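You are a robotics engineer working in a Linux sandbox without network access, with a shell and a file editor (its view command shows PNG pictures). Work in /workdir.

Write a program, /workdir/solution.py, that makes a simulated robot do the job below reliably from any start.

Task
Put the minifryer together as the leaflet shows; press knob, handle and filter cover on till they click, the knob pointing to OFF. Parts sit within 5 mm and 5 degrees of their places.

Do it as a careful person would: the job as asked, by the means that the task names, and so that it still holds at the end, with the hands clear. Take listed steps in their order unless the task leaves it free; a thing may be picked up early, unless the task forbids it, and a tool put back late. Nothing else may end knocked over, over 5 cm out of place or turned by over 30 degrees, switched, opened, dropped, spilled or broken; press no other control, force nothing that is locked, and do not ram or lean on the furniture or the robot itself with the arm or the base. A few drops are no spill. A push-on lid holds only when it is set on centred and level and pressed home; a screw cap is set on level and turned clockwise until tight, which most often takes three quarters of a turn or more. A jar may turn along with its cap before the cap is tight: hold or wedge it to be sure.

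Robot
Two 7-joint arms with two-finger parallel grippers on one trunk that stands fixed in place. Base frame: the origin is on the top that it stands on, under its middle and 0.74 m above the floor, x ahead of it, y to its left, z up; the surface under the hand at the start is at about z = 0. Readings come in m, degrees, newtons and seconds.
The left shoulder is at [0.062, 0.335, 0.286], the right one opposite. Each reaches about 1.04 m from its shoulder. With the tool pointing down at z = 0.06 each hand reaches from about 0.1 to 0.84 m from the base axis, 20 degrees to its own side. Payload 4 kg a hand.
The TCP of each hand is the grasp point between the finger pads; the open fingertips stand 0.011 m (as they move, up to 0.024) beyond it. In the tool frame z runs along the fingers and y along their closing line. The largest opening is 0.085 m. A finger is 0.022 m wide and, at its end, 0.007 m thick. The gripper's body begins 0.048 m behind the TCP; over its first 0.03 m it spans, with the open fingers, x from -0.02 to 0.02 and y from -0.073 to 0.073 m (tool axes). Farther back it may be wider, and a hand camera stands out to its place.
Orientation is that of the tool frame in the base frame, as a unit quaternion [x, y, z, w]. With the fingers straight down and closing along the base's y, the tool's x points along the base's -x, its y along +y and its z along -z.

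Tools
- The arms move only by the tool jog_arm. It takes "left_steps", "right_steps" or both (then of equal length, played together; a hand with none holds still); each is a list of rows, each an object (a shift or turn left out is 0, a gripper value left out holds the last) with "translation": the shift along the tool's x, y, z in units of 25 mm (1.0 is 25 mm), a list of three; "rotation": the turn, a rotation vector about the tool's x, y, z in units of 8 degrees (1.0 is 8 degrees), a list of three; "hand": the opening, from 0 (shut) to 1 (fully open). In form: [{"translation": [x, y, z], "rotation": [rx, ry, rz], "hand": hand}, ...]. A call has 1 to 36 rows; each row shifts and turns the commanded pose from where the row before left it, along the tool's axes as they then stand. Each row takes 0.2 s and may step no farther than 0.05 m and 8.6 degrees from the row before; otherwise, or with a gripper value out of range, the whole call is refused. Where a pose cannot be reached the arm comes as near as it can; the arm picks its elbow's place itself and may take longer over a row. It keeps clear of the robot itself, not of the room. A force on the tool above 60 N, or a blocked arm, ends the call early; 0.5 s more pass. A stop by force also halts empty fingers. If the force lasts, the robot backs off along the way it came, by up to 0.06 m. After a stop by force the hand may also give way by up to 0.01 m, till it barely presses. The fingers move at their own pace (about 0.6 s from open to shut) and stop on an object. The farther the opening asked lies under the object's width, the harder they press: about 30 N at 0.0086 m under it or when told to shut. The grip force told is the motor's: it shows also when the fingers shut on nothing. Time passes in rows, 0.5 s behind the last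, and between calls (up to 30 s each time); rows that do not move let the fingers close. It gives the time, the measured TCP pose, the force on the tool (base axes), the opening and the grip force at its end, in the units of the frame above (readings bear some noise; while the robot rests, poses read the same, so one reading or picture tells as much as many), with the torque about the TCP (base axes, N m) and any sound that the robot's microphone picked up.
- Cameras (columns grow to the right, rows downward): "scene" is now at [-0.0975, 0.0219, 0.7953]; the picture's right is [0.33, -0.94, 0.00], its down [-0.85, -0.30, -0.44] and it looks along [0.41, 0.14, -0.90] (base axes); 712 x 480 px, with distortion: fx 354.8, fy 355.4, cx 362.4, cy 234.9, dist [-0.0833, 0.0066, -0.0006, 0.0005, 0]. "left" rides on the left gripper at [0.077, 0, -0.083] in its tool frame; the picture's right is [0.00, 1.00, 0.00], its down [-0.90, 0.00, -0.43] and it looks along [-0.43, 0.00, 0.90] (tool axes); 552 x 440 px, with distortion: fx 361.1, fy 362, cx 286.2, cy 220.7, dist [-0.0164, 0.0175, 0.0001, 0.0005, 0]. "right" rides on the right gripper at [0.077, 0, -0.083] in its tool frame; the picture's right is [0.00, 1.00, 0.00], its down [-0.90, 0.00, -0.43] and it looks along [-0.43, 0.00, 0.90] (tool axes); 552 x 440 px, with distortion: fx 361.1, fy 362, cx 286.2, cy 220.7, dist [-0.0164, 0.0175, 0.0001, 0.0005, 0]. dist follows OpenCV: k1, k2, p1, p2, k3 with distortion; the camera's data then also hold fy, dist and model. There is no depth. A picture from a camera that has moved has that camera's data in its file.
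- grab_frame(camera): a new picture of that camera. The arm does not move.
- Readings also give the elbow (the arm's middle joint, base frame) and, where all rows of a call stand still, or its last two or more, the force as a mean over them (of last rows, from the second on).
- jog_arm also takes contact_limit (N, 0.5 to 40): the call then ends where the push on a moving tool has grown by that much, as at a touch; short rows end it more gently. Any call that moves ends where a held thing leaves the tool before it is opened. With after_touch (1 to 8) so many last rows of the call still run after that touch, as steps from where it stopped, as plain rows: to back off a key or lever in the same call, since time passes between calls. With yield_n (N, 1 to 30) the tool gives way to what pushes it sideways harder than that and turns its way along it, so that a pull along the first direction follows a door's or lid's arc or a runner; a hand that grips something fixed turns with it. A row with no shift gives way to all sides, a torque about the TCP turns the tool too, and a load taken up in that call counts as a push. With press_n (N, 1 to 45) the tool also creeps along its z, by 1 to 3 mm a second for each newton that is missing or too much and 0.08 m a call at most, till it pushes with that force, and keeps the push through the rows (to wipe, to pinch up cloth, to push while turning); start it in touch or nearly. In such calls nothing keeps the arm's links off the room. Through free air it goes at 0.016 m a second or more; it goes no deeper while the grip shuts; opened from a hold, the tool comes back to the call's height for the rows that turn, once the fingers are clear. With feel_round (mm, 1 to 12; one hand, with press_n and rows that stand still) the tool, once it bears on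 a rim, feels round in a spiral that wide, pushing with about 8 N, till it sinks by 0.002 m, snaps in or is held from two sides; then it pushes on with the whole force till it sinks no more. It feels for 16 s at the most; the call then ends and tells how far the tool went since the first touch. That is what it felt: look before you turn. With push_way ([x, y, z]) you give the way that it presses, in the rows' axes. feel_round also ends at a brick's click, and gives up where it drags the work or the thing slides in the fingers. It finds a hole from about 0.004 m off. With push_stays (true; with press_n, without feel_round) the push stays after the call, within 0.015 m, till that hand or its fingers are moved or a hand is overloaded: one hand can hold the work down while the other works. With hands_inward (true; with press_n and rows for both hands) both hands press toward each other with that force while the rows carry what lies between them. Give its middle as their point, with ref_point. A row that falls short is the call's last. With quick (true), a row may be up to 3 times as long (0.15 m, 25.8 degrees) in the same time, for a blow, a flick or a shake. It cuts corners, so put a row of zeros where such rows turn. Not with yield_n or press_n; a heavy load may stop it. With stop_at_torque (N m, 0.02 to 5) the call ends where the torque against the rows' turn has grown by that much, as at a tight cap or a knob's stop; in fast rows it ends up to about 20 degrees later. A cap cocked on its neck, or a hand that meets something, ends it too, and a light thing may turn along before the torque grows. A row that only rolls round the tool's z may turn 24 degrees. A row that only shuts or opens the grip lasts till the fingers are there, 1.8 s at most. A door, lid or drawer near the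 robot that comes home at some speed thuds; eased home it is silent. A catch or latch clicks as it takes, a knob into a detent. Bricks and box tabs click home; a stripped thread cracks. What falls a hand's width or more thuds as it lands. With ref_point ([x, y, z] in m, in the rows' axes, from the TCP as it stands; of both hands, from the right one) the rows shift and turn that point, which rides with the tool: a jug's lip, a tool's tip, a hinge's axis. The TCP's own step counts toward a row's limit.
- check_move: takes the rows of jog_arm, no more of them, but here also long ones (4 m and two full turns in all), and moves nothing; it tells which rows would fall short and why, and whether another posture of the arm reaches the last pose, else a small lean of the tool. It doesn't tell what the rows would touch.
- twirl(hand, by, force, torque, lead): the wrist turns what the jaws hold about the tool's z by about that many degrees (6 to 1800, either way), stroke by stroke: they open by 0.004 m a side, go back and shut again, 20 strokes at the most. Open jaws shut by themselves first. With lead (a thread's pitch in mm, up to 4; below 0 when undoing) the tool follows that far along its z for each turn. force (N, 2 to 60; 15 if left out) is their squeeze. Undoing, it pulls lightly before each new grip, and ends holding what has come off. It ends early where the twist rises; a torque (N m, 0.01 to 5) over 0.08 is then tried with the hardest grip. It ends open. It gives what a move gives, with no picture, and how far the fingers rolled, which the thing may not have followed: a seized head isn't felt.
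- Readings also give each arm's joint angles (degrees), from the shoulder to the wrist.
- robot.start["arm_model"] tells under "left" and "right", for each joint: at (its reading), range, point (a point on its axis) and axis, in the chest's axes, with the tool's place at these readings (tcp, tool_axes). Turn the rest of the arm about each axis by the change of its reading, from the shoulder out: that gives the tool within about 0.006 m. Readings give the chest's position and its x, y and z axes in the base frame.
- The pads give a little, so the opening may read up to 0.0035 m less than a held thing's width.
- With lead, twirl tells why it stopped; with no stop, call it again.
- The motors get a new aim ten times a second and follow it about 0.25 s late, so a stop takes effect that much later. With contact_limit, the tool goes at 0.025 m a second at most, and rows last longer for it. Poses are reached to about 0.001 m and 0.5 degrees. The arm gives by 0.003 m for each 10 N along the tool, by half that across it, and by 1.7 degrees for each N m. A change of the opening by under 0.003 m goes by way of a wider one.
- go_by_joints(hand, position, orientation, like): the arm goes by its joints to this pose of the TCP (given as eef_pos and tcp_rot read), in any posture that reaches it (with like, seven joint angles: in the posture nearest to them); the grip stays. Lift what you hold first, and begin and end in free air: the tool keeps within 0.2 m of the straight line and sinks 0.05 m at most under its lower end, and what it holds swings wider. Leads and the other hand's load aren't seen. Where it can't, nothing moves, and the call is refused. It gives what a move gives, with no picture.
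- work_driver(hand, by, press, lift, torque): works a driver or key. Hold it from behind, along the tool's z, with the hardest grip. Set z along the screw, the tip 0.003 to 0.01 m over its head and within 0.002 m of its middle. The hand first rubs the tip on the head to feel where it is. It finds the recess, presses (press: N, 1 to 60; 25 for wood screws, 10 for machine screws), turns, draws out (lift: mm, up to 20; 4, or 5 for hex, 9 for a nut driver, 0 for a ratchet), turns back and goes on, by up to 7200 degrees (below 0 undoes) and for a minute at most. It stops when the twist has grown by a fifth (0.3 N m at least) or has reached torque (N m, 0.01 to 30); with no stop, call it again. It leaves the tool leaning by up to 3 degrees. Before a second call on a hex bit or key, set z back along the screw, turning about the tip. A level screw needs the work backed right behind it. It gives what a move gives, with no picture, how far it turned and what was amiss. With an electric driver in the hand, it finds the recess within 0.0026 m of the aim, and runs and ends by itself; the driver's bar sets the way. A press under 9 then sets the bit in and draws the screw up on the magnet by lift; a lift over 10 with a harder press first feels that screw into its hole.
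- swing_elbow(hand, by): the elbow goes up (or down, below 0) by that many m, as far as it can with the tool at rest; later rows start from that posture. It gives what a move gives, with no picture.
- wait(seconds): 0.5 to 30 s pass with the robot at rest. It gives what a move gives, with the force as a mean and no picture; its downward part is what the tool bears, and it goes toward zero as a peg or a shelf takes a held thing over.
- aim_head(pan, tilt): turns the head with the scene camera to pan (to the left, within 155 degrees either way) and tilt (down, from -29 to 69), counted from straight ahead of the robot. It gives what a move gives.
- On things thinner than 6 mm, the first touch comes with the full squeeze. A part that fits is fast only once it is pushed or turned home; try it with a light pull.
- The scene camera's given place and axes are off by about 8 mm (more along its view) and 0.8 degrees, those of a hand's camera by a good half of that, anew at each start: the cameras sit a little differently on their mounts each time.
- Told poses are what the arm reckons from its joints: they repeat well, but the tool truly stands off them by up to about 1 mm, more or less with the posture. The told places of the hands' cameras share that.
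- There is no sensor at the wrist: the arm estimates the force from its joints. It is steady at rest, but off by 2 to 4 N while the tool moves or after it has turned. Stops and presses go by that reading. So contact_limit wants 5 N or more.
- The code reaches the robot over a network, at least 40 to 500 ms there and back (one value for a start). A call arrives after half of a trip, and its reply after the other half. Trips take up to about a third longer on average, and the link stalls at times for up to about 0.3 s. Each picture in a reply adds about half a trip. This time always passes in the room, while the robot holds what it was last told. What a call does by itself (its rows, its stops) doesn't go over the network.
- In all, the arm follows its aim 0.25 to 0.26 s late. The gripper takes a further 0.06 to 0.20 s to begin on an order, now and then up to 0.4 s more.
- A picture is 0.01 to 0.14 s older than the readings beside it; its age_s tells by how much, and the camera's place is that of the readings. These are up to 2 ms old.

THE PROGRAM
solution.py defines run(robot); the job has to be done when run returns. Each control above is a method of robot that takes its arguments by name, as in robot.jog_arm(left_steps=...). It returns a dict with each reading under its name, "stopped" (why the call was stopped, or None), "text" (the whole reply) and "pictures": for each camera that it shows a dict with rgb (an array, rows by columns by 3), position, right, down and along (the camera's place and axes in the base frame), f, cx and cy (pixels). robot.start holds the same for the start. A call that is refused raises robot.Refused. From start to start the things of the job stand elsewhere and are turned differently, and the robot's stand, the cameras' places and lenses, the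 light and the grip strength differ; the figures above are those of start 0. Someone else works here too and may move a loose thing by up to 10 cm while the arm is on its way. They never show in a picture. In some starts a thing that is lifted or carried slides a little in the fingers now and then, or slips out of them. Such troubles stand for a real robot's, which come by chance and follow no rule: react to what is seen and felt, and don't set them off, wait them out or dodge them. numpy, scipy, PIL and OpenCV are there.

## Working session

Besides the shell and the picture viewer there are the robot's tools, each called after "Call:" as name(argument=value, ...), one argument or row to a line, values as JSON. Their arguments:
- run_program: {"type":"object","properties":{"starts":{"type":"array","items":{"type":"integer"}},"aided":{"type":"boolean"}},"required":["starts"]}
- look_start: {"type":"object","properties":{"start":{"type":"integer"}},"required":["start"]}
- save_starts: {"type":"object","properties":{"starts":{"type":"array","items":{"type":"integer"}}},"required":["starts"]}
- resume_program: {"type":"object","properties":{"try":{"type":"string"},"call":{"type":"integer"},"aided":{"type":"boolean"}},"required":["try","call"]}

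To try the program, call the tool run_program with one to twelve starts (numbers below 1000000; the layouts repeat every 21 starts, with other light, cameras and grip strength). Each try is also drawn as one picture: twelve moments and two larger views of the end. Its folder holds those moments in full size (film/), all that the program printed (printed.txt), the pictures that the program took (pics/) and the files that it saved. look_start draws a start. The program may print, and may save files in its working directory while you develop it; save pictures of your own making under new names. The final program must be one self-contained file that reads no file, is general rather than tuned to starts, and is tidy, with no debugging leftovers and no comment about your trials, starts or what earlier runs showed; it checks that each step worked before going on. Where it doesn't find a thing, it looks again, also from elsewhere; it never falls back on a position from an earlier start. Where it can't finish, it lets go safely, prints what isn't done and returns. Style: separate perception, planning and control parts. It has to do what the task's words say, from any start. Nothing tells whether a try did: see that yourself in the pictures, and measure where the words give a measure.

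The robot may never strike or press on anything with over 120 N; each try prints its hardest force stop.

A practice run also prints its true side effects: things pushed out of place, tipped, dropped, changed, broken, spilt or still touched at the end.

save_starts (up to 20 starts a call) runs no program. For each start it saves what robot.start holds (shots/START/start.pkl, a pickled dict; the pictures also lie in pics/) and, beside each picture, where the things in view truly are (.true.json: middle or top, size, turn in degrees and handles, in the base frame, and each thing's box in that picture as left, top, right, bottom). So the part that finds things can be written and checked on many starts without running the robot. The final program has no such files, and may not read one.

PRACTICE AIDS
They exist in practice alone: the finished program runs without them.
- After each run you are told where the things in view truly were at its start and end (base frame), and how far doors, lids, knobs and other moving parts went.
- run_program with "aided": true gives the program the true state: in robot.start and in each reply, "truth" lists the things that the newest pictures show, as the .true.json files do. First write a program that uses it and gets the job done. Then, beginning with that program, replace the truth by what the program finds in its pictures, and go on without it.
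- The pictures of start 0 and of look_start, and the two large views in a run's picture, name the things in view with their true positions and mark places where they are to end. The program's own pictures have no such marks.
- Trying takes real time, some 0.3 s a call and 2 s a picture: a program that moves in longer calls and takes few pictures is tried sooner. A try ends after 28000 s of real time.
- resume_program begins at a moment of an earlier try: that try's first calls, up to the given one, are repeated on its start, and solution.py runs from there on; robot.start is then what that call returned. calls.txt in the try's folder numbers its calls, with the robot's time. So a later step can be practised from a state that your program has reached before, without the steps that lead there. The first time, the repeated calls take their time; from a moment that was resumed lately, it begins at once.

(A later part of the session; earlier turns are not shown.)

```bash
cd /workdir && cat src/43_job.py src/11_parts.py dev/hooks.py
```

```text
ATTEMPTS = 12  # moves for each part
SEARCHES = 11  # rounds of pictures for a part that is lost


class Job:
    """The steps of the assembly."""

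    def __init__(self, robot):
        self.crew = Crew(robot)
        self.scene = Scene({side: arm.shoulder for side, arm in self.crew.arms.items()})
        self.transfer = None  # the one that is under way
        self.clicked = set()  # the parts that were heard to click home
        self.penalties = defaultdict(float)  # for each hand and grip that has failed

    def planner(self, part):
        return RightingPlanner(self.crew.arms, part, self.scene, self.penalties)

    def survey(self):
        for views in itertools.accumulate(self.crew.tours()):
            self.scene.survey(views)
            if len(self.scene.places) == len(PLAINEST_FIRST):
                break
        for side, hand in self.crew.hands.items():
            hand.mount_error = nudge(self.scene.mounts[side])
        if HOUSING not in self.scene.places:
            raise DeadEnd("the housing is not to be seen")

    def look_at(self, part, point):
        """Two views of the point, by the hand at work if that can reach."""
        for hand in sorted(self.crew.hands.values(), key=lambda hand: hand is not self.crew.hand):
            vantages = self.planner(part).vantages(hand.side, hand.tool, point)
            if vantages:
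                return [self.crew.use(hand.side).picture_from(vantage) for vantage in vantages]
        return []

    def search(self, part):
        """Finds a part that was lost from sight. It is believed only where it has been seen from nearby."""
        scene, views, visited, tours = self.scene, [], [], self.crew.tours()
        middle, last = part.shape.bounds.mean(axis=0), scene.places.pop(part, None)
        hunch = None if last is None else np.r_[apply(last, middle)[:2], 0.05]
        for count, margin in enumerate(np.linspace(0.08, 0, SEARCHES)):
            if hunch is None or count % 3 == 2:
                views = views[-6:] + next(tours, [])
            else:
                views = views[-14:] + self.look_at(part, hunch)
                visited.append(hunch)
            if not scene.track_fryer(views):
                scene.locate_fryer(views)
            hunch = None
            for fit in scene.find_fallen(part, views):
                point = apply(fit.frame, middle)
                distance = min((np.linalg.norm((point - other)[:2]) for other in visited), default=np.inf)
                if fit.proof > part.threshold + margin and distance < 0.15:
                    scene.accept(part, fit, views)
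                    return
                if fit.evidence > 0.9 * part.threshold and distance > 0.04:
                    hunch = point
                    break
        raise DeadEnd(f"the {part.name} is not to be seen")

    def begin(self, planner, plan):
        if plan is None:
            raise Setback(f"no hand can bring the {planner.part.name} to its place")
        self.transfer = Transfer(self.crew.use(plan.side), planner, plan)
        return self.transfer

    def finish(self, transfer, part):
        """Lets go, and sees how the part has come to lie."""
        transfer.release()
        view = transfer.hand.picture()
        transfer.rise()
        self.transfer = None
        if not transfer.plan.seats:
            self.search(part)
            return
        top = apply(self.scene.seat(part), part.shape.bounds[1] * Z)
        if not self.scene.inspect(part, [view] + self.look_at(part, top)):
            raise Setback(f"the {part.name} is not where it was put")

    def break_off(self, setback):
        """Puts back what the hand carries, and brings the hand up."""
        transfer, self.transfer = self.transfer, None
        if transfer:
            self.penalties[transfer.hand.side, transfer.grip] += 0.5 if isinstance(setback, Moved) else 3
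            for step in transfer.put_back, transfer.release, transfer.rise:
                with suppress(Setback):
                    step()

    def pass_on(self, giver):
        """Hands the part over to the other hand; returns that hand's transfer."""
        plan = giver.plan.then
        taker = Transfer(self.crew.hands[plan.side], giver.planner, plan)
        giver.carry(giver.plan.goal)
        giver.watch()
        try:
            taker.take_over(giver)
        except Setback:
            taker.stand_back()
            raise
        self.transfer, self.crew.hand = taker, taker.hand
        giver.stand_back()
        taker.watch()
        return taker

    def bring(self, part):
        """Carries the part to its seat, or to a spot from which that is easier."""
        planner, place = self.planner(part), self.scene.places[part]
        plan = planner.plan(place, self.scene.seat(part)) if tilt_of(place) < 30 else None
        transfer = self.begin(planner, plan or planner.plan_righting(place))
        transfer.take()
        transfer.lift()
        if transfer.plan.then:
            transfer = self.pass_on(transfer)
        if transfer.plan.seats:
            transfer.insert()
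            self.clicked |= {part} if part.clicks else set()
        else:
            transfer.lay_down(transfer.plan.goal)
        self.finish(transfer, part)

    def centre(self, loose, part):
        """Shifts what has play on its seat, the part or its host, to the middle."""
        planner = self.planner(loose)
        transfer = self.begin(planner, planner.plan_slide(self.scene.places[loose], self.scene.seat(loose)))
        if loose is PAN:
            transfer.centre_pan()
        else:
            transfer.take()
            transfer.slide()
        self.finish(transfer, part)

    def install(self, part):
        scene, lost, shifts = self.scene, part not in self.scene.places, 0
        for _ in range(ATTEMPTS):
            try:
                if lost:
                    self.search(part)
                    lost = False
                loose = [one for one in (part, part.host) if scene.astray(one) > one.slack + shifts * 0.4 * MM]
                if not (part in self.clicked if part.clicks else scene.seated(part)):
                    self.bring(part)
                elif loose and shifts < 3:
                    shifts += 1
                    self.centre(loose[0], part)
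                else:
                    scene.fryer.append(part)
                    return
            except Setback as setback:
                print("Trying again:", setback)
                self.break_off(setback)
                lost = True
        raise DeadEnd(f"the {part.name} could not be fitted")

    def run(self):
        try:
            self.survey()
            for part in STEPS:
                if part not in self.scene.fryer:
                    self.install(part)
        except (Setback, DeadEnd) as reason:
            print("Giving up:", reason)
        with suppress(Setback):
            self.crew.rest(self.crew.hand)
        for part in STEPS:
            if part not in self.scene.fryer or self.scene.astray(part) > 5 * MM:
                print(f"Not done: the {part.name} is not in its place")


def run(robot):
    Job(robot).run()
# Every part stands on z = 0 of its own frame. In the finished fryer all frames are
# parallel, with +y toward the control head and -x toward its OFF mark.

def housing_shape():
    shape = Shape(5)
    shape.hoop(span(81.8), span(86.7), 117.3, 14.0, 1.7)
    shape.block(span(83), span(88), (14, 116), ANY, corner=9.5, solid=False, ends=())
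    shape.tub(82, 87, (8, 117), 14, 2)
    shape.block(span(85.5), span(90.5), (0, 14.0), DARK, radius=3, corner=5.0)
    shape.spacing = 3
    shape.block(span(20.0), (-127.9, -88), (97.0, 124.0), DARK, radius=4.7)
    socket = span(34.5), (87, 136.2), (8.0, 100.0)
    shape.block(*socket, DARK, solid=False, ends=(1,))
    shape.walls(*socket, 3)
    return shape


def pan_shape():
    shape = Shape(5)
    flange = span(84.0), span(89.0), (98.8, 99.8)
    shape.block(*flange, DARK, corner=22.0, solid=False)
    shape.ring(span(72.9), span(77.9), flange[2][1], 11.2, CREASE, ANY, out=-1)
    shape.block(span(72.3), span(77.3), (0, 96), ANY, radius=4.0, corner=12.0, solid=False, ends=(-1,))
    shape.ring(span(69.8), span(74.4), 6.0, 4, PAINT, ANY)
    for x in span(67.0):
        shape.line((x, -65, 2.1), (x, 65, 2.1), Z, X, 0, PAINT, ANY)
    shape.tub(83, 88, (98, 99), 22, 9)
    shape.tub(74, 79, (40, 98), 13, 1)
    shape.tub(71.5, 76.5, (3, 40), 6, 1)
    shape.box(span(70.5), span(75.5), (1, 2))
    shape.halo = 3 * MM
    return shape


def head_shape():
    shape = Shape(4)
    waist, top = 71.0, 146.0
    shape.block(span(49.6), span(22.7), (waist, top), DARK, radius=4.7)
    shape.block(span(29.0), span(17.8, -0.6), (0, waist), DARK, radius=1.5, ends=(-1,))
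    riser, back, arm, floor = 20.0, -46.0, 98.5, 4.5
    wide, narrow, tip = 54.0, 20.0, -172.6
    half = [(riser, -20, arm), (riser, back, arm), (riser, back, floor), (wide, -64.0, floor),
            (wide, tip, floor), (narrow, tip, floor), (narrow, -86.0, floor)]
    shape.wire(half + [(-x, y, z) for x, y, z in reversed(half)], 2.5, 8)
    shape.spacing = 2
    shaft = 2.8
    shape.block(span(shaft), span(shaft), (top, 154.0), ANY, corner=shaft, ends=(1,))
    shape.spot(40.4, -11.2, top + 0.5, 2.7, RED)
    shape.spacing, ink = 1.2, top + 0.3
    shape.loop((-35.6, -29.9), (-2.9, 3.2), ink, 1.3)
    for x in (-28.9, -23.9):
        shape.ring((x, x + 1.3), (-2.6, 3.0), ink, 0, PAINT, LIGHT)
        for y, out in ((3.0, Y), (2.0, -Y), (0.3, Y), (-0.7, -Y)):
            shape.line((x + 2, y, ink), (x + 5, y, ink), Z, out, 0, PAINT, LIGHT)
    shape.ring((20.8, 22.7), (-3.4, 3.4), ink, 0, PAINT, LIGHT)
    shape.loop((24.7, 29.5), (-1.2, 3.7), ink, 1.5)
    shape.loop((30.4, 35.2), (-3.4, 3.7), ink, 1.5)
    shape.loop((19.1, 22.8), (12.2, 17.1), ink, 1.3)
    return shape


def knob_shape():
    shape = Shape(2)
    disc, waist, top = 16.0, 10.3, 22.3
    shape.block(span(disc), span(disc), (0, waist), RED, radius=1.2, corner=disc)
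    shape.block(span(15.0), span(6.0), (waist, top), RED, radius=2.5, ends=(1,))
    shape.spacing = 1
    shape.spot(0, 0, 0, 3.0, DARK, up=-1)
    shape.ring((-13.5, -1.9), span(1.2), top, 0, PAINT, PALE)
    return shape


def basket_shape():
    shape = Shape(4)
    shape.hoop(span(63.0), span(63.0), 60.5, 10.8, 1.0)
    shape.walls(span(64), span(64), (0, 60), 4, opaque=False)
    shape.box(span(60), span(60), (0, 2), opaque=False)
    shape.mesh = np.array(list(itertools.product(range(-54, 55, 27), range(-54, 55, 27), (8, 56)))) * MM
    shape.spacing = 2
    strap, root, tip, under, deck = span(10.8), -62.8, -121.8, 89.0, 91.0
    shape.block(strap, (root - 2.0, root), (64, under), ANY, ends=())
    shape.block(strap, (tip, root), (under, deck), ANY)
    shape.block(span(7.0), span(5.0, -108.0), (deck, 103.3), ANY, radius=2.0, ends=(1,))
    return shape


def handle_shape():
    shape = Shape(3)
    top = 18.0
    shape.block(span(12.8), (-84.7, 11.7), (0, top), DARK, radius=2.5)
    shape.spacing = 2
    shape.spot(0, 0, top + 0.7, 6.9, RED)
    shape.ring(span(7.2), span(5.1), 0, 0, PAINT, DARK, up=-1)
    return shape


def lid_shape():
    shape = Shape(5)
    deck = 26.0
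    shape.block(span(83.1), span(88.1), (6.7, deck), ANY, kind=CREASE)
    shape.box(span(70), span(75), (0, 6), opaque=False)
    shape.spacing = 3
    shape.block(span(40.0), span(8.0, -8.0), (deck, 52.0), DARK, radius=4.2, ends=(1,))
    shape.ring(span(50.0), (-76.0, -30.0), deck + 0.6, 0, PAINT, DARK)
    vent, wide, deep, wall, mouth, top = 52.0, 33.0, 23.0, 3.0, 12.0, 35.5
    for sx in (-1, 1):
        owner = shape.box((sx * wide, sx * (wide - wall)), span(deep, vent), (deck, top))
        for z, up in ((deck, -Z), (top, Z)):
            for x, y, out in ((wide, deep, sx * X), (wide - wall, deep - wall, -sx * X)):
                shape.line((sx * x, vent - y, z), (sx * x, vent + y, z), up, out, 0, OUTLINE, DARK, owner)
        for sy in (-1, 1):
            owner = shape.box((sx * mouth, sx * wide), (vent + sy * deep, vent + sy * (deep - wall)), (deck, top))
            for z, up in ((deck, -Z), (top, Z)):
                for x, y, out in ((wide, deep, sy * Y), (wide - wall, deep - wall, -sy * Y)):
                    ends = (sx * mouth, vent + sy * y, z), (sx * x, vent + sy * y, z)
                    shape.line(*ends, up, out, 0, OUTLINE, DARK, owner)
    for slot in range(-5, 6, 2):
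        shape.ring(span(2.5, slot * 4.2), span(14.2, vent), deck + 0.4, 2, PAINT, DARK)
    return shape


def filter_shape():
    shape = Shape(2)
    shape.block(span(28.2), span(18.2), (0, 8.6), ANY, kind=CREASE)
    return shape


def cover_shape():
    shape = Shape(3)
    top = 13.0
    shape.block(span(36.0), span(26.0), (11, top), ANY, kind=CREASE, ends=(1,))
    shape.block(span(36.0), span(26.0), (0, 11), ANY, corner=3.0, ends=(-1,))
    shape.ring(span(33.6), span(23.6), 0, 0, PAINT, DARK, up=-1)
    for slot in range(-5, 6, 2):
        shape.ring(span(2.6, slot * 4.2), span(14.4), top + 0.7, 2, PAINT, DARK)
    return shape


BOARD_THICKNESS = 8 * MM


def board_shape(width):
    shape = Shape(10)
    shape.block(span(width / 2), span(170), (0, BOARD_THICKNESS / MM), ANY, kind=CREASE, ends=(1,))
    return shape


# development-only logging, exec'd at the end of solution.py
import pickle as _pk, os as _os, time as _time, traceback as _tb
_os.makedirs('v',exist_ok=True); _LOG=open('log.txt','w',buffering=1); _J={'n':0,'t':0,'truth':{}}
np.set_printoptions(suppress=True,linewidth=200)
_NAMES={'minifryer housing':(HOUSING,-4.5,62),'oil pan':(PAN,0,50),'control head':(HEAD,76.5,77),'small fry basket':(BASKET,28.5,52),'minifryer lid':(LID,0,26),'grease filter':(FILTER,0,4.5),'heat knob':(KNOB,0,11),'basket handle':(HANDLE,36.5,9),'filter cover':(COVER,0,6.5)}
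def _log(*a): print('%6.1f'%_J['t'],*a,file=_LOG)
def _st(s): return '(%.1f %.1f %.1f | %.1f %.1f %.1f)'%(*(s[:3]*1e3),*np.degrees(s[3:]))
def _err(p,T):
    if p not in _J['truth']: return ''
    c,yaw,tilt,y,z=_J['truth'][p]; e=(apply(T,np.array([0,-y,z])*MM)-c)*1e3; per=360/len(p.twins)
    return 'err(%.1f %.1f %.1f yaw %.1f tilt %.1f/%d)'%(*e,(yaw_of(T)-yaw+per/2)%per-per/2,tilt_of(T),tilt)
def _tp(p): c,yaw,tilt,y,z=_J['truth'][p]; return shift(*c)@turn(Z,yaw)@shift(0,y*MM,-z*MM)
def _true(p,host=None):
    if p not in _J['truth'] or p.host not in _J['truth']: return ''
    s=_tp(p.host)@p.seat if host is None or p.host is HOUSING else _tp(HOUSING)@p.host.seat@p.seat
    d=step_between(s,nearest_twin(p,_tp(p),s)); return 'TRUE(%.0f %.0f %.0f yaw %.0f tilt %d)'%(*(d[:3]*1e3),np.degrees(d[5]),_J['truth'][p][2])
def _state():
    j=_J.get('job')
    if j: _pk.dump(dict(places={p.name:T for p,T in j.scene.places.items()},mounts=j.scene.mounts,fryer=[p.name for p in j.scene.fryer],boards=[(s.boxes,f) for s,f in j.scene.boards],bounds=j.scene.bounds,side=j.crew.hand.side,calls=_J.get('calls')),open('v/%03d.state'%_J['n'],'wb'))
def _wrap(cls,name,after=None,before=None):
    f=getattr(cls,name,None)
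    if f is None: return
    def g(self,*a,**k):
        b=before(self,*a,**k) if before else None
        r=f(self,*a,**k)
        if after: after(self,r,b,*a,**k)
        return r
    setattr(cls,name,g)
def _call(h,r,b,control,**k):
    R=h.reply; _J['t']=R['t']; _J['calls']=_J.get('calls',0)+1; s=h.side; rows=k.get(s+'_steps',[{}]); opt={a:v for a,v in k.items() if a in('contact_limit','press_n','feel_round')}
    if 'hand' in rows[0]: opt['hand']=round(rows[0]['hand']*85)
    if opt or r or R.get('heard'): _log('    #%d'%_J['calls'],s[0],control,opt,'z %.1f w %.1f'%(1e3*h.tool[2,3],1e3*h.width),'F',R[s+'_wrist_force'],'G',R[s+'_finger_force'],'HEARD '+str(R['heard']) if R.get('heard') else '',('STOP '+r[:110]) if r else '')
_wrap(Hand,'call',_call)
class _Tap:
    def __init__(s,r): s.r=r
    def __getattr__(s,k): return getattr(s.r,k)
    def grab_frame(s,camera):
        r=s.r.grab_frame(camera=camera); _state(); _J['n']+=1; _J['calls']+=1; h=_J['job'].crew.hands.get(camera)
        for t in r.get('truth') or []:
            if t['name'] in _NAMES: p,y,z=_NAMES[t['name']]; _J['truth'][p]=(np.array(t['centre']),t['yaw'],t['tilt'],y,z)
        _pk.dump({**r['pictures'][camera],'hand':camera,'width':h and h.width,'truth':r.get('truth'),'q':h and h.reply[camera+'_joint angles']},open('v/%03d.pkl'%_J['n'],'wb')); return r
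_fe=fit_edges
def fit_edges(*a,**k):
    f=_fe(*a,**k); _J.setdefault('fits',[]).append(f); return f
def _pp(p): return p if isinstance(p,Part) else p[0] if isinstance(p[0],Part) else HOUSING
def _b(s,p,*a,**k): _J['fits']=[]; return s.places.get(_pp(p))
def _sc(): return ' '.join('%.2f/%.1f'%(f.score,f.cover) for f in sorted(_J['fits'],key=lambda f:-f.evidence*(len(_J['fits'])>3))[:3])
def _a(tag):
    def f(s,r,b,p,*a,**k):
        p=_pp(p); T=s.places.get(p); r=r[0] if isinstance(r,list) else r
        _log('  v%d'%_J['n'],tag,p.name,'%.2f/%.1f at %s tilt %.0f'%(r.score,r.cover,r.frame[:3,3].round(3),tilt_of(r.frame)) if isinstance(r,Fit) else bool(r),_sc(),_st(step_between(b,T)) if b is not None and T is not None else '',_err(p,T) if T is not None else '')
    return f
for _n in ('track','accept','find_fallen','track_fryer','locate_fryer','track_seated'): _wrap(Scene,_n,_a(_n),_b)
_wrap(Scene,'track_held',lambda s,r,b,p,held,v,*a:_log('  v%d'%_J['n'],'held',p.name,_sc(),_st(step_between(held,r)) if r is not None else None,'w %.1f'%(1e3*v.opening),_err(p,s.places[p])),_b)
_wrap(Planner,'plan',lambda s,r,b,*a,**k:_log('PLAN',s.part.name,r and '%s grip %d lean %.0f cost %.1f %s'%(r.side,s.part.grips.index(r.grip) if r.grip in s.part.grips else -1,180-tilt_of(r.grip.take),r.cost,'seat' if r.seats else 'RELAY')))
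_wrap(RightingPlanner,'plan_righting',lambda s,r,b,T:_log('PLAN',s.part.name,'RIGHTING tilt %.0f'%tilt_of(T),r and '%s w%.0f lean %.0f cost %.1f %s'%(r.side,r.grip.width*1e3,180-tilt_of(T@r.grip.take),r.cost,'PASS' if r.then else 'one')))
_wrap(Scene,'inspect',lambda s,r,b,p,*a,**k:_log('DONE',p.name,_st(s.misfit(p,s.home(p))),_true(p,HOUSING)))
_wrap(Job,'centre',None,lambda s,p,q:_log('CENTRE',p.name))
def _si(self,msg): Exception.__init__(self,msg); _log('SETBACK',msg)
Setback.__init__=_si
def run(robot):
    t0=_time.time(); job=_J['job']=Job(_Tap(robot))
    if _os.path.exists('/workdir/dev/resume.state') and robot.start['t']>0:
        d=_pk.load(open('/workdir/dev/resume.state','rb')); P={p.name:p for p in PLAINEST_FIRST}; S=job.scene
        S.places={P[k]:T for k,T in d['places'].items()}; S.mounts=d['mounts']; S.fryer=[P[k] for k in d['fryer']]; S.bounds=d['bounds']
        S.boards=[(board_shape(round(b[0,1,0]*2e3)),f) for b,f in d['boards']]; job.crew.hand=job.crew.hands[d['side']]; job.survey=lambda:None
        for k,h in job.crew.hands.items(): h.mount_error=nudge(S.mounts[k])
    try: job.run()
    except Exception: _log(_tb.format_exc()); print(_tb.format_exc()[-600:])
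    _state(); _log('END real %.0f s'%(_time.time()-t0),*[p.name+' '+_true(p,HOUSING) for p in STEPS if _J['truth']])
```

```bash
cd /workdir && cat src/00_geometry.py src/31_plan.py src/32_righting.py
```

```text
"""Assembles the minifryer in the leaflet's order.

The file has five parts: geometry, models, perception, planning and control.
Poses are 4 x 4 matrices in metres; the models are drawn in millimetres.
"""
import itertools
from collections import defaultdict
from contextlib import suppress
from copy import copy
from dataclasses import dataclass, replace
from functools import cached_property, lru_cache

import cv2
import numpy as np
from scipy.linalg import block_diag
from scipy.spatial.transform import Rotation

# ======================================================================
# Geometry
# ======================================================================

MM = 0.001
X, Y, Z = np.eye(3)


def unit(v):
    return v / np.maximum(np.linalg.norm(v, axis=-1, keepdims=True), 1e-12)


def dot(a, b):
    return np.einsum("...i,...i->...", a, b)


def pose(rotation=np.eye(3), position=(0, 0, 0)):
    result = np.eye(4)
    result[:3, :3] = rotation
    result[:3, 3] = position
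    return result


def shift(x=0.0, y=0.0, z=0.0):
    return pose(position=(x, y, z))


def turn(axis, degrees):
    return pose(Rotation.from_rotvec(np.radians(degrees) * np.asarray(axis, float)).as_matrix())


def inverse(frame):
    return pose(frame[:3, :3].T, -frame[:3, :3].T @ frame[:3, 3])


def apply(frame, points):
    return np.asarray(points) @ frame[:3, :3].T + frame[:3, 3]


def nudge(step):
    """The pose that shifts by step[:3] and turns by the rotation vector step[3:6]."""
    return pose(Rotation.from_rotvec(step[3:6]).as_matrix(), step[:3])


def step_between(a, b):
    """The step for which a @ nudge(step) is b."""
    change = inverse(a) @ b
    return np.r_[change[:3, 3], Rotation.from_matrix(change[:3, :3]).as_rotvec()]


def gap(a, b):
    """The distance (m) and the angle (degrees) between two poses."""
    step = step_between(a, b)
    return np.linalg.norm(step[:3]), np.degrees(np.linalg.norm(step[3:]))


def yaw_of(frame):
    return np.degrees(np.arctan2(frame[1, 0] - frame[0, 1], frame[0, 0] + frame[1, 1]))


def tilt_of(frame):
    return np.degrees(np.arccos(np.clip(frame[2, 2], -1, 1)))


def wrap(degrees):
    return (degrees + 180) % 360 - 180


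def level(frame):
    return shift(*frame[:3, 3]) @ turn(Z, yaw_of(frame))


def box_corners(boxes):
    """The eight corners of each box; a box is a pair of lowest and highest corner."""
    picks = np.array(list(itertools.product((0, 1), repeat=3)))
    return np.asarray(boxes)[:, picks, np.arange(3)]


def separation(boxes_a, frame_a, boxes_b, frame_b):
    """The least gap between two sets of boxes; below 0 by as much as they overlap."""
    axes_a, axes_b = frame_a[:3, :3].T, frame_b[:3, :3].T
    crossed = np.cross(axes_a[:, None], axes_b).reshape(9, 3)
    axes = np.concatenate([axes_a, axes_b, unit(crossed[dot(crossed, crossed) > 1e-6])])
    (middle_a, half_a), (middle_b, half_b) = (
        (apply(frame, boxes.mean(axis=1)) @ axes.T, np.ptp(boxes, axis=1) / 2 @ np.abs(axes @ frame[:3, :3]).T)
        for boxes, frame in ((boxes_a, frame_a), (boxes_b, frame_b)))
    return (np.abs(middle_a[:, None] - middle_b) - half_a[:, None] - half_b).max(axis=2).min()


def extent(boxes, frame):
    """The lowest and the highest x, y and z that the boxes reach."""
    corners = apply(frame, box_corners(boxes))
    return corners.min(axis=(0, 1)), corners.max(axis=(0, 1))


def rays_blocked(eye, points, boxes):
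    """For each point and box, whether the box lies between the eye and the point."""
    rays = points - eye
    scale = 1 / np.where(np.abs(rays) < 1e-9, 1e-9, rays).T.copy()[..., None]
    low, high = ((boxes[:, end] - eye).T.copy()[:, None] * scale for end in (0, 1))
    enter, leave = np.minimum(low, high).max(axis=0), np.maximum(low, high).min(axis=0)
    reach = 1 - 0.8 * MM / np.linalg.norm(rays, axis=1, keepdims=True)
    return (enter < leave) & (enter < reach) & (leave > 0)


TABLE_TOP = np.array([[[-1, -2, -0.1], [2, 2, -2 * MM]]])
PERCH_HEIGHT = 0.31  # from here an empty hand may travel by its joints
LOW_CARRY = 0.06  # the least height at which a part is carried
STAND_OFF = 0.07  # how far before a grip the hand stops to look
RELAY_COST = 4  # of laying a part down in between to take it anew


@dataclass
class Plan:
    """How one hand brings a part to a goal."""
    side: str
    grip: Grip
    goal: np.ndarray  # the part's pose at the end
    cost: float
    seats: bool  # whether the goal is the part's seat
    then: "Plan" = None  # what the other hand does with it, if the goal is in the air


def raised(frame, height):
    return shift(z=max(height - frame[2, 3], 0)) @ frame


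class Planner:
    """Chooses the hand, the grip and the route for a part, given where the other things stand."""

    def __init__(self, arms, part, scene, penalties):
        self.arms, self.part, self.scene, self.penalties = arms, part, scene, penalties
        self.things = [(shape.boxes, place) for shape, place in scene.others(part)]
        self.ground = [(shape.boxes, shift(z=-2 * MM) @ place) for shape, place in scene.boards] + [(TABLE_TOP, np.eye(4))]
        self.unknown = self.beyond(*scene.bounds)
        self.clear_height = max(extent(*thing)[1][2] for thing in self.things[:-1]) + 0.022

    @staticmethod
    def beyond(low, high):
        """Boxes for the space beside and behind the parts, where walls or the leaning leaflet may be."""
        room = Shape(1)
        room.box(span(2000), (max(470, high[1] / MM + 70), 2000), span(2000))
        room.box(span(2000), (min(-470, low[1] / MM - 120), -2000), span(2000))
        for x, z in ((540, 60), (580, 120), (620, 180), (660, 240), (700, 280), (740, 2000)):
            room.box((x, 2000), span(2000), (-2000, z))
        return room.boxes

    def clearance(self, boxes, frames):
        return min(separation(boxes, frame, *obstacle) for frame in frames for obstacle in self.things + self.ground)

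    def trespass(self, boxes, frames):
        return max(0, -min(separation(boxes, frame, self.unknown, np.eye(4)) for frame in frames))

    def overhead(self, tool):
        """The pose above this one at which an empty hand is clear of everything."""
        return raised(tool, self.clear_height + 0.03)

    def perch(self, side, tool):
        """A pose high above this one and well within the arm's reach."""
        reach = self.arms[side].reach(tool) * (1, 1, 0)
        return raised(shift(*unit(reach) * min(0.58 - np.linalg.norm(reach), 0)) @ tool, PERCH_HEIGHT)

    def vantages(self, side, tool, point):
        """Two poses high in the air, and as near the tool's as may be, from which the hand's camera sees the point."""
        arm, hand, down = self.arms[side], gripper_boxes(FULL_OPENING), turn(Y, 180)
        eye, sight = (down @ CAMERA_MOUNT)[:3, [3, 2]].T
        height = PERCH_HEIGHT + 0.03 - point[2]
        aside = shift(sight[0] / sight[2] * (height + eye[2]) - eye[0], 0, height) @ down
        for lean in (0, 10, 20, 30):
            tipped = shift(*point) @ turn(unit(np.cross(point - arm.shoulder, Z)), lean)
            poses = [raised(tipped @ turn(Z, yaw) @ aside, PERCH_HEIGHT) for yaw in range(0, 360, 20)]
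            joints, margins = arm.solve(poses + [tool])
            good = [i for i, at in enumerate(poses)
                    if margins[i] > 10 and not self.trespass(hand, [at]) and self.clearance(hand, [at]) > 0.04]
            pairs = [(a, b) for a in good for b in good if 50 < gap(poses[a], poses[b])[1] < 90]
            if pairs:
                best = min(pairs, key=lambda pair: np.abs(np.diff(joints[[-1, *pair]], axis=0)).sum())
                return [poses[i] for i in best]
        return []

    def lifted(self, tool, hold):
        """The pose above this one at which the hand and the part in it are clear of everything."""
        lowest = min(extent(self.part.shape.boxes, tool @ inverse(hold))[0][2], extent(gripper_boxes(0), tool)[0][2])
        return shift(z=max(self.clear_height - lowest, 0)) @ tool

    def lowered(self, side, tools, hold):
        """A way at the clear height, brought as low as the things near it allow if the part could roll away."""
        if not self.part.rolls:
            return tools
        hand, load = gripper_boxes(FULL_OPENING), self.part.shape.bounds[None] + np.outer((-0.06, 0.06), X + Y)
        dense = [a @ nudge(step_between(a, b) * i / 3) for a, b in zip(tools, tools[1:]) for i in range(3)] + tools[-1:]

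        def free(tool):
            room = min(separation(load, level(tool @ inverse(hold)), *thing) for thing in self.things[:-1])
            return room > 0.02 and self.clearance(hand, [tool]) > 0.02

        sinks = [next((sink for sink in np.arange(self.clear_height - LOW_CARRY, 0, -0.01) if free(shift(z=-sink) @ tool)), 0)
                 for tool in dense]
        low = [shift(z=-min(sinks[max(i - 1, 0):i + 2])) @ tool for i, tool in enumerate(dense)]
        return low if self.strain(side, low[:1] + low) < np.inf else tools

    def sweeps(self, side, start, end, hold):
        """Ways from one tool pose to another that swing round the shoulder and keep the part level."""
        arm = self.arms[side]
        joints = arm.solve([start, end])[0]
        first, last = (np.array([np.hypot(x, y), np.arctan2(y, x), z]) for x, y, z in
                       (tool[:3, 3] - arm.shoulder for tool in (start, end)))
        places = [tool @ inverse(hold) for tool in (start, end)]
        tilts = [step_between(level(place), place) for place in places]
        spin = np.diff(joints * arm.signs, axis=0)[0] @ (1, 0, 0, 0, -0.6, 0, -1)
        spin += wrap(yaw_of(places[1]) - yaw_of(places[0]) - spin)
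        middle = np.array([0.35, -0.4 * np.sign(arm.shoulder[1]), max(first[2], last[2])])
        for stops in ([], [(middle, 0), (middle, 1)], [(middle, 0.2), (middle, 0.8)], [(middle, 0.5)]):
            knots = np.array([np.r_[polar, share] for polar, share in [(first, 0), *stops, (last, 1)]])
            tools = [start]
            for a, b in zip(knots, knots[1:]):
                count = int(np.abs((b - a) / (0.08, 0.17, 0.08, 20 / (abs(spin) + 1))).max()) + 1
                for radius, azimuth, z, share in np.linspace(a, b, count + 1)[1:]:
                    tilt = tilts[1] + (tilts[0] - tilts[1]) * max(1 - len(tools) / 4, 0)
                    axes = (turn(Z, yaw_of(places[0]) + share * spin) @ nudge(tilt) @ hold)[:3, :3]
                    tools.append(pose(axes, arm.shoulder + (radius * np.cos(azimuth), radius * np.sin(azimuth), z)))
            yield tools[:-1] + [end]

    def swing(self, side, start, end, hold):
        """The way from one tool pose to another on which the joints turn evenly, however the part tips."""
        first, last = self.arms[side].solve([start, end])[0]
        postures = np.linspace(first, last, int(np.abs(last - first).max() / 12) + 2)
        return [self.lifted(self.arms[side].tool(joints), hold) for joints in postures]

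    def strain(self, side, tools):
        """The cost of following these tool poses, by how near the arm comes to its limits."""
        joints, margins = self.arms[side].solve(tools)
        if margins.min() < 3 or np.abs(np.diff(joints, axis=0)).max() > 100:
            return np.inf
        return max(0, 25 - margins.min()) ** 2 / 120

    def route(self, side, start, end, hold, width):
        """The cost and the tool poses of the best way to carry the part between two lifted poses."""
        hand, load, best = gripper_boxes(width), self.part.shape.boxes, (np.inf, None)
        for tools in self.sweeps(side, start, end, hold):
            cost = self.strain(side, tools) + 0.02 * len(tools)
            places = [tool @ inverse(hold) for tool in tools]
            cost += 100 * (self.trespass(hand, tools) + self.trespass(load, places) - self.trespass(load, places[:1]))
            if cost < best[0] and min(self.clearance(hand, tools), self.clearance(load, places)) > 0.012:
                best = cost, tools
        return best

    def cost_at(self, side, tool, grip, short=0.0):
        """The cost of bringing the open hand down to this pose, or to so far short of it, and away again."""
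        tool = shift(z=short) @ tool
        near = tool @ shift(z=-STAND_OFF)
        way = [tool, tool @ shift(z=-STAND_OFF / 2), near, self.overhead(near), self.perch(side, near)]
        cost = self.strain(side, way)
        if cost == np.inf:
            return cost
        hand = gripper_boxes(min(grip.width + 2 * grip.play, FULL_OPENING))
        fingers = min(self.clearance(boxes[:TIP_BOXES], way[:1]) for boxes in (hand, gripper_boxes(grip.width)))
        body = self.clearance(hand[TIP_BOXES:], way[:4])
        if fingers < 0 or body < 2 * MM:
            return np.inf
        return cost + 100 * self.trespass(hand, way) + 300 * max(12 * MM - body, 0) + 1000 * max(3 * MM - fingers, 0)

    def ways_to_take(self, place, grips):
        costs = {(side, grip): grip.cost + self.penalties[side, grip] + self.cost_at(side, place @ grip.take, grip)
                 for side, grip in grips}
        return {key: cost for key, cost in costs.items() if cost < np.inf}

    def ways_to_leave(self, goals, grips, seats):
        plans = [Plan(side, grip, goal, self.cost_at(side, goal @ grip.leave, grip, self.part.drop + 8 * MM), seats)
                 for side, grip in grips for goal in goals]
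        return [plan for plan in plans if plan.cost < np.inf]

    def join(self, place, takes, leaves, limit):
        """The cheapest plan, under the limit, that joins a way to take the part with a way to leave it."""
        best = None
        options = [replace(plan, cost=plan.cost + takes.get((plan.side, plan.grip), np.inf)) for plan in leaves]
        for plan in sorted(options, key=lambda option: option.cost):
            if plan.cost >= limit - 0.2:
                break
            grip = plan.grip
            ends = (self.lifted(tool, grip.hold) for tool in (place @ grip.take, plan.goal @ grip.hold))
            plan.cost += self.route(plan.side, *ends, grip.hold, grip.width)[0]
            if plan.cost < limit:
                best, limit = plan, plan.cost
        return best

    @cached_property
    def free_spots(self):
        """Poses on the table, with room round them, at which the part could be laid down."""
        bounds = self.part.shape.bounds
        middle, radius = shift(*-bounds.mean(axis=0)[:2]), np.linalg.norm(np.ptp(bounds, axis=0)[:2]) / 2
        probe, spots = np.array([[[0, 0, 0.012], [0, 0, 0.3]]]), []
        for x, y in itertools.product(np.arange(0.18, 0.47, 0.03), np.arange(-0.6, 0.61, 0.03)):
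            free = min(separation(probe, shift(x, y), *thing) for thing in self.things + [(self.unknown, np.eye(4))])
            if free > radius:
                spots.append((min(free - radius, 0.07) - 0.1 * np.hypot(2 * (x - 0.36), y), x, y))
        poses, chosen = [], []
        for _, *spot in sorted(spots, reverse=True):
            if len(chosen) < 4 and all(np.hypot(*np.subtract(spot, other)) > 0.12 for other in chosen):
                frames = [shift(*spot) @ turn(Z, yaw) @ middle for yaw in range(0, 360, 45)]
                heights = [self.scene.support(self.part, frame, 5 * MM) for frame in frames]
                flat = [shift(z=height) @ frame for frame, height in zip(frames, heights) if height is not None]
                poses += flat
                chosen += [spot] * bool(flat)
        return poses

    def plan(self, place, seat):
        """The best plan that takes the part to its seat, or to a spot from which that is easy; else None."""
        grips = list(itertools.product(self.arms, self.part.grips))
        takes = self.ways_to_take(place, grips)
        seatings = self.ways_to_leave([seat @ turn(Z, twin) for twin in self.part.twins],
                                      [(side, grip) for side, grip in grips if grip.seats], True)
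        best = self.join(place, takes, seatings, np.inf)
        easiest = sorted(takes, key=takes.get)[:6]
        for spot in self.free_spots if takes else ():
            limit = (best.cost if best else np.inf) - RELAY_COST
            if takes[easiest[0]] + 1 > limit:
                break
            again = self.ways_to_take(spot, {(plan.side, plan.grip) for plan in seatings})
            second = self.join(spot, again, seatings, limit - takes[easiest[0]])
            first = second and self.join(place, takes, self.ways_to_leave([spot], easiest, False), limit - second.cost)
            if first:
                best = replace(first, cost=first.cost + second.cost + RELAY_COST)
        return best

    def plan_slide(self, place, seat):
        """The best plan that takes hold of a part on its host, to slide it to the middle of its seat; else None."""
        plans = [Plan(side, replace(grip, take=grip.leave, hold=grip.leave), nearest_twin(self.part, seat, place),
                      grip.cost + self.penalties[side, grip] + self.cost_at(side, place @ grip.leave, grip, 8 * MM), True)
                 for side in self.arms for grip in self.part.grips if grip.seats]
        return min((plan for plan in plans if plan.cost < np.inf), key=lambda plan: plan.cost, default=None)


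MEETING_POINTS = (0.38, 0, 0.42), (0.44, 0, 0.38)  # where one hand may pass a part to the other
PASSING_ROOM = 0.13  # how far a hand stands back before it takes a part over, or after it has let go


def makeshift_grips(part, place):
    """Grips for a part that lies anyhow: across those of its faces that stand about upright."""
    boxes, grips = part.shape.boxes, []
    ground = extent(boxes, place)[0][2]
    for (point, normal, width), side, lean in itertools.product(part.holds, (1, -1), range(-45, 46, 15)):
        across, width = side * place[:3, :3] @ normal, width * MM
        if abs(across[2]) > 0.5:
            continue
        along = unit(across * across[2] - Z)
        axes = pose(np.c_[np.cross(across, along), across, along], apply(place, np.multiply(point, MM))) @ turn(Y, lean)
        for depth in np.arange(12, -3, -2) * MM:
            tool = axes @ shift(z=depth - fingertip(width))
            if (extent(gripper_boxes(width), tool)[0][2] > ground + 2.5 * MM
                    and separation(gripper_boxes(width + 2 * Grip.play), tool, boxes, place) > 1 * MM):
                cost = (lean / 25) ** 2 + 8 * across[2] ** 2 + 60 * (12 * MM - depth)
                grips.append(Grip(*[inverse(place) @ tool] * 3, width, cost, seats=False))
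                break
    return grips


class RightingPlanner(Planner):
    """Plans how a part that has fallen over, or lies in a tight spot, is stood upright where there is room."""

    def ways_to_stand(self, grips):
        """For each hand and grip that can stand the part upright, the cheapest plan."""
        slanted = [(side, grip) for side, grip in grips if grip.take[2, 2] < -0.6]
        plans = sorted(self.ways_to_leave(self.free_spots, slanted, False), key=lambda plan: -plan.cost)
        return {(plan.side, plan.grip): plan for plan in plans}

    def meeting(self, side, grip, then):
        """The cheapest plan that holds the part out for the other hand."""
        room = min(separation(gripper_boxes(a), grip.take, gripper_boxes(b), then.grip.take)
                   for a, b in ((grip.width, then.grip.width), (grip.width, FULL_OPENING), (FULL_OPENING, then.grip.width)))
        best = Plan(side, grip, np.eye(4), np.inf, False)
        if room < 4 * MM or grip.take[:3, 2] @ then.grip.take[:3, 2] > 0.1:
            return best
        across = unit(self.arms[then.side].shoulder - self.arms[side].shoulder)
        facing = Rotation.align_vectors([across], [grip.take[:3, 2] - then.grip.take[:3, 2]])[0].as_matrix()
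        between = pose(facing) @ shift(*-(grip.take + then.grip.take)[:3, 3] / 2)
        for point, roll in itertools.product(MEETING_POINTS, range(0, 360, 30)):
            goal = shift(*point) @ turn(across, roll) @ between
            ways = [[goal @ one.take, goal @ one.take @ shift(z=-PASSING_ROOM)] for one in (grip, then.grip)]
            cost = self.strain(side, ways[0]) + self.strain(then.side, ways[1]) + 100 * max(0.015 - room, 0)
            if cost < best.cost and min(self.clearance(gripper_boxes(FULL_OPENING), ways[0] + ways[1]),
                                        self.clearance(self.part.shape.boxes, [goal])) > 0.04:
                best = Plan(side, grip, goal, cost, False, then)
        return best

    def plan_righting(self, place):
        """The best plan that stands the part upright, with one hand or else with both; None if there is none."""
        takes = self.ways_to_take(place, itertools.product(self.arms, makeshift_grips(self.part, place)))
        plans = [replace(plan, cost=plan.cost + takes[key]) for key, plan in self.ways_to_stand(takes).items()]
        best = min(plans, key=lambda plan: plan.cost, default=None)
        standings = self.ways_to_stand(itertools.product(self.arms, makeshift_grips(self.part, np.eye(4))))
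        pairs = [(takes[side, grip] + then.grip.cost + then.cost + RELAY_COST, side, grip, then)
                 for side, grip in takes for then in standings.values() if then.side != side]
        for cost, *pair in sorted(pairs, key=lambda pair: pair[0]):
            if best and cost > best.cost - 0.3:
                break
            plan = self.meeting(*pair)
            if plan.cost + cost < (best.cost if best else np.inf):
                best = replace(plan, cost=plan.cost + cost)
        return best
```

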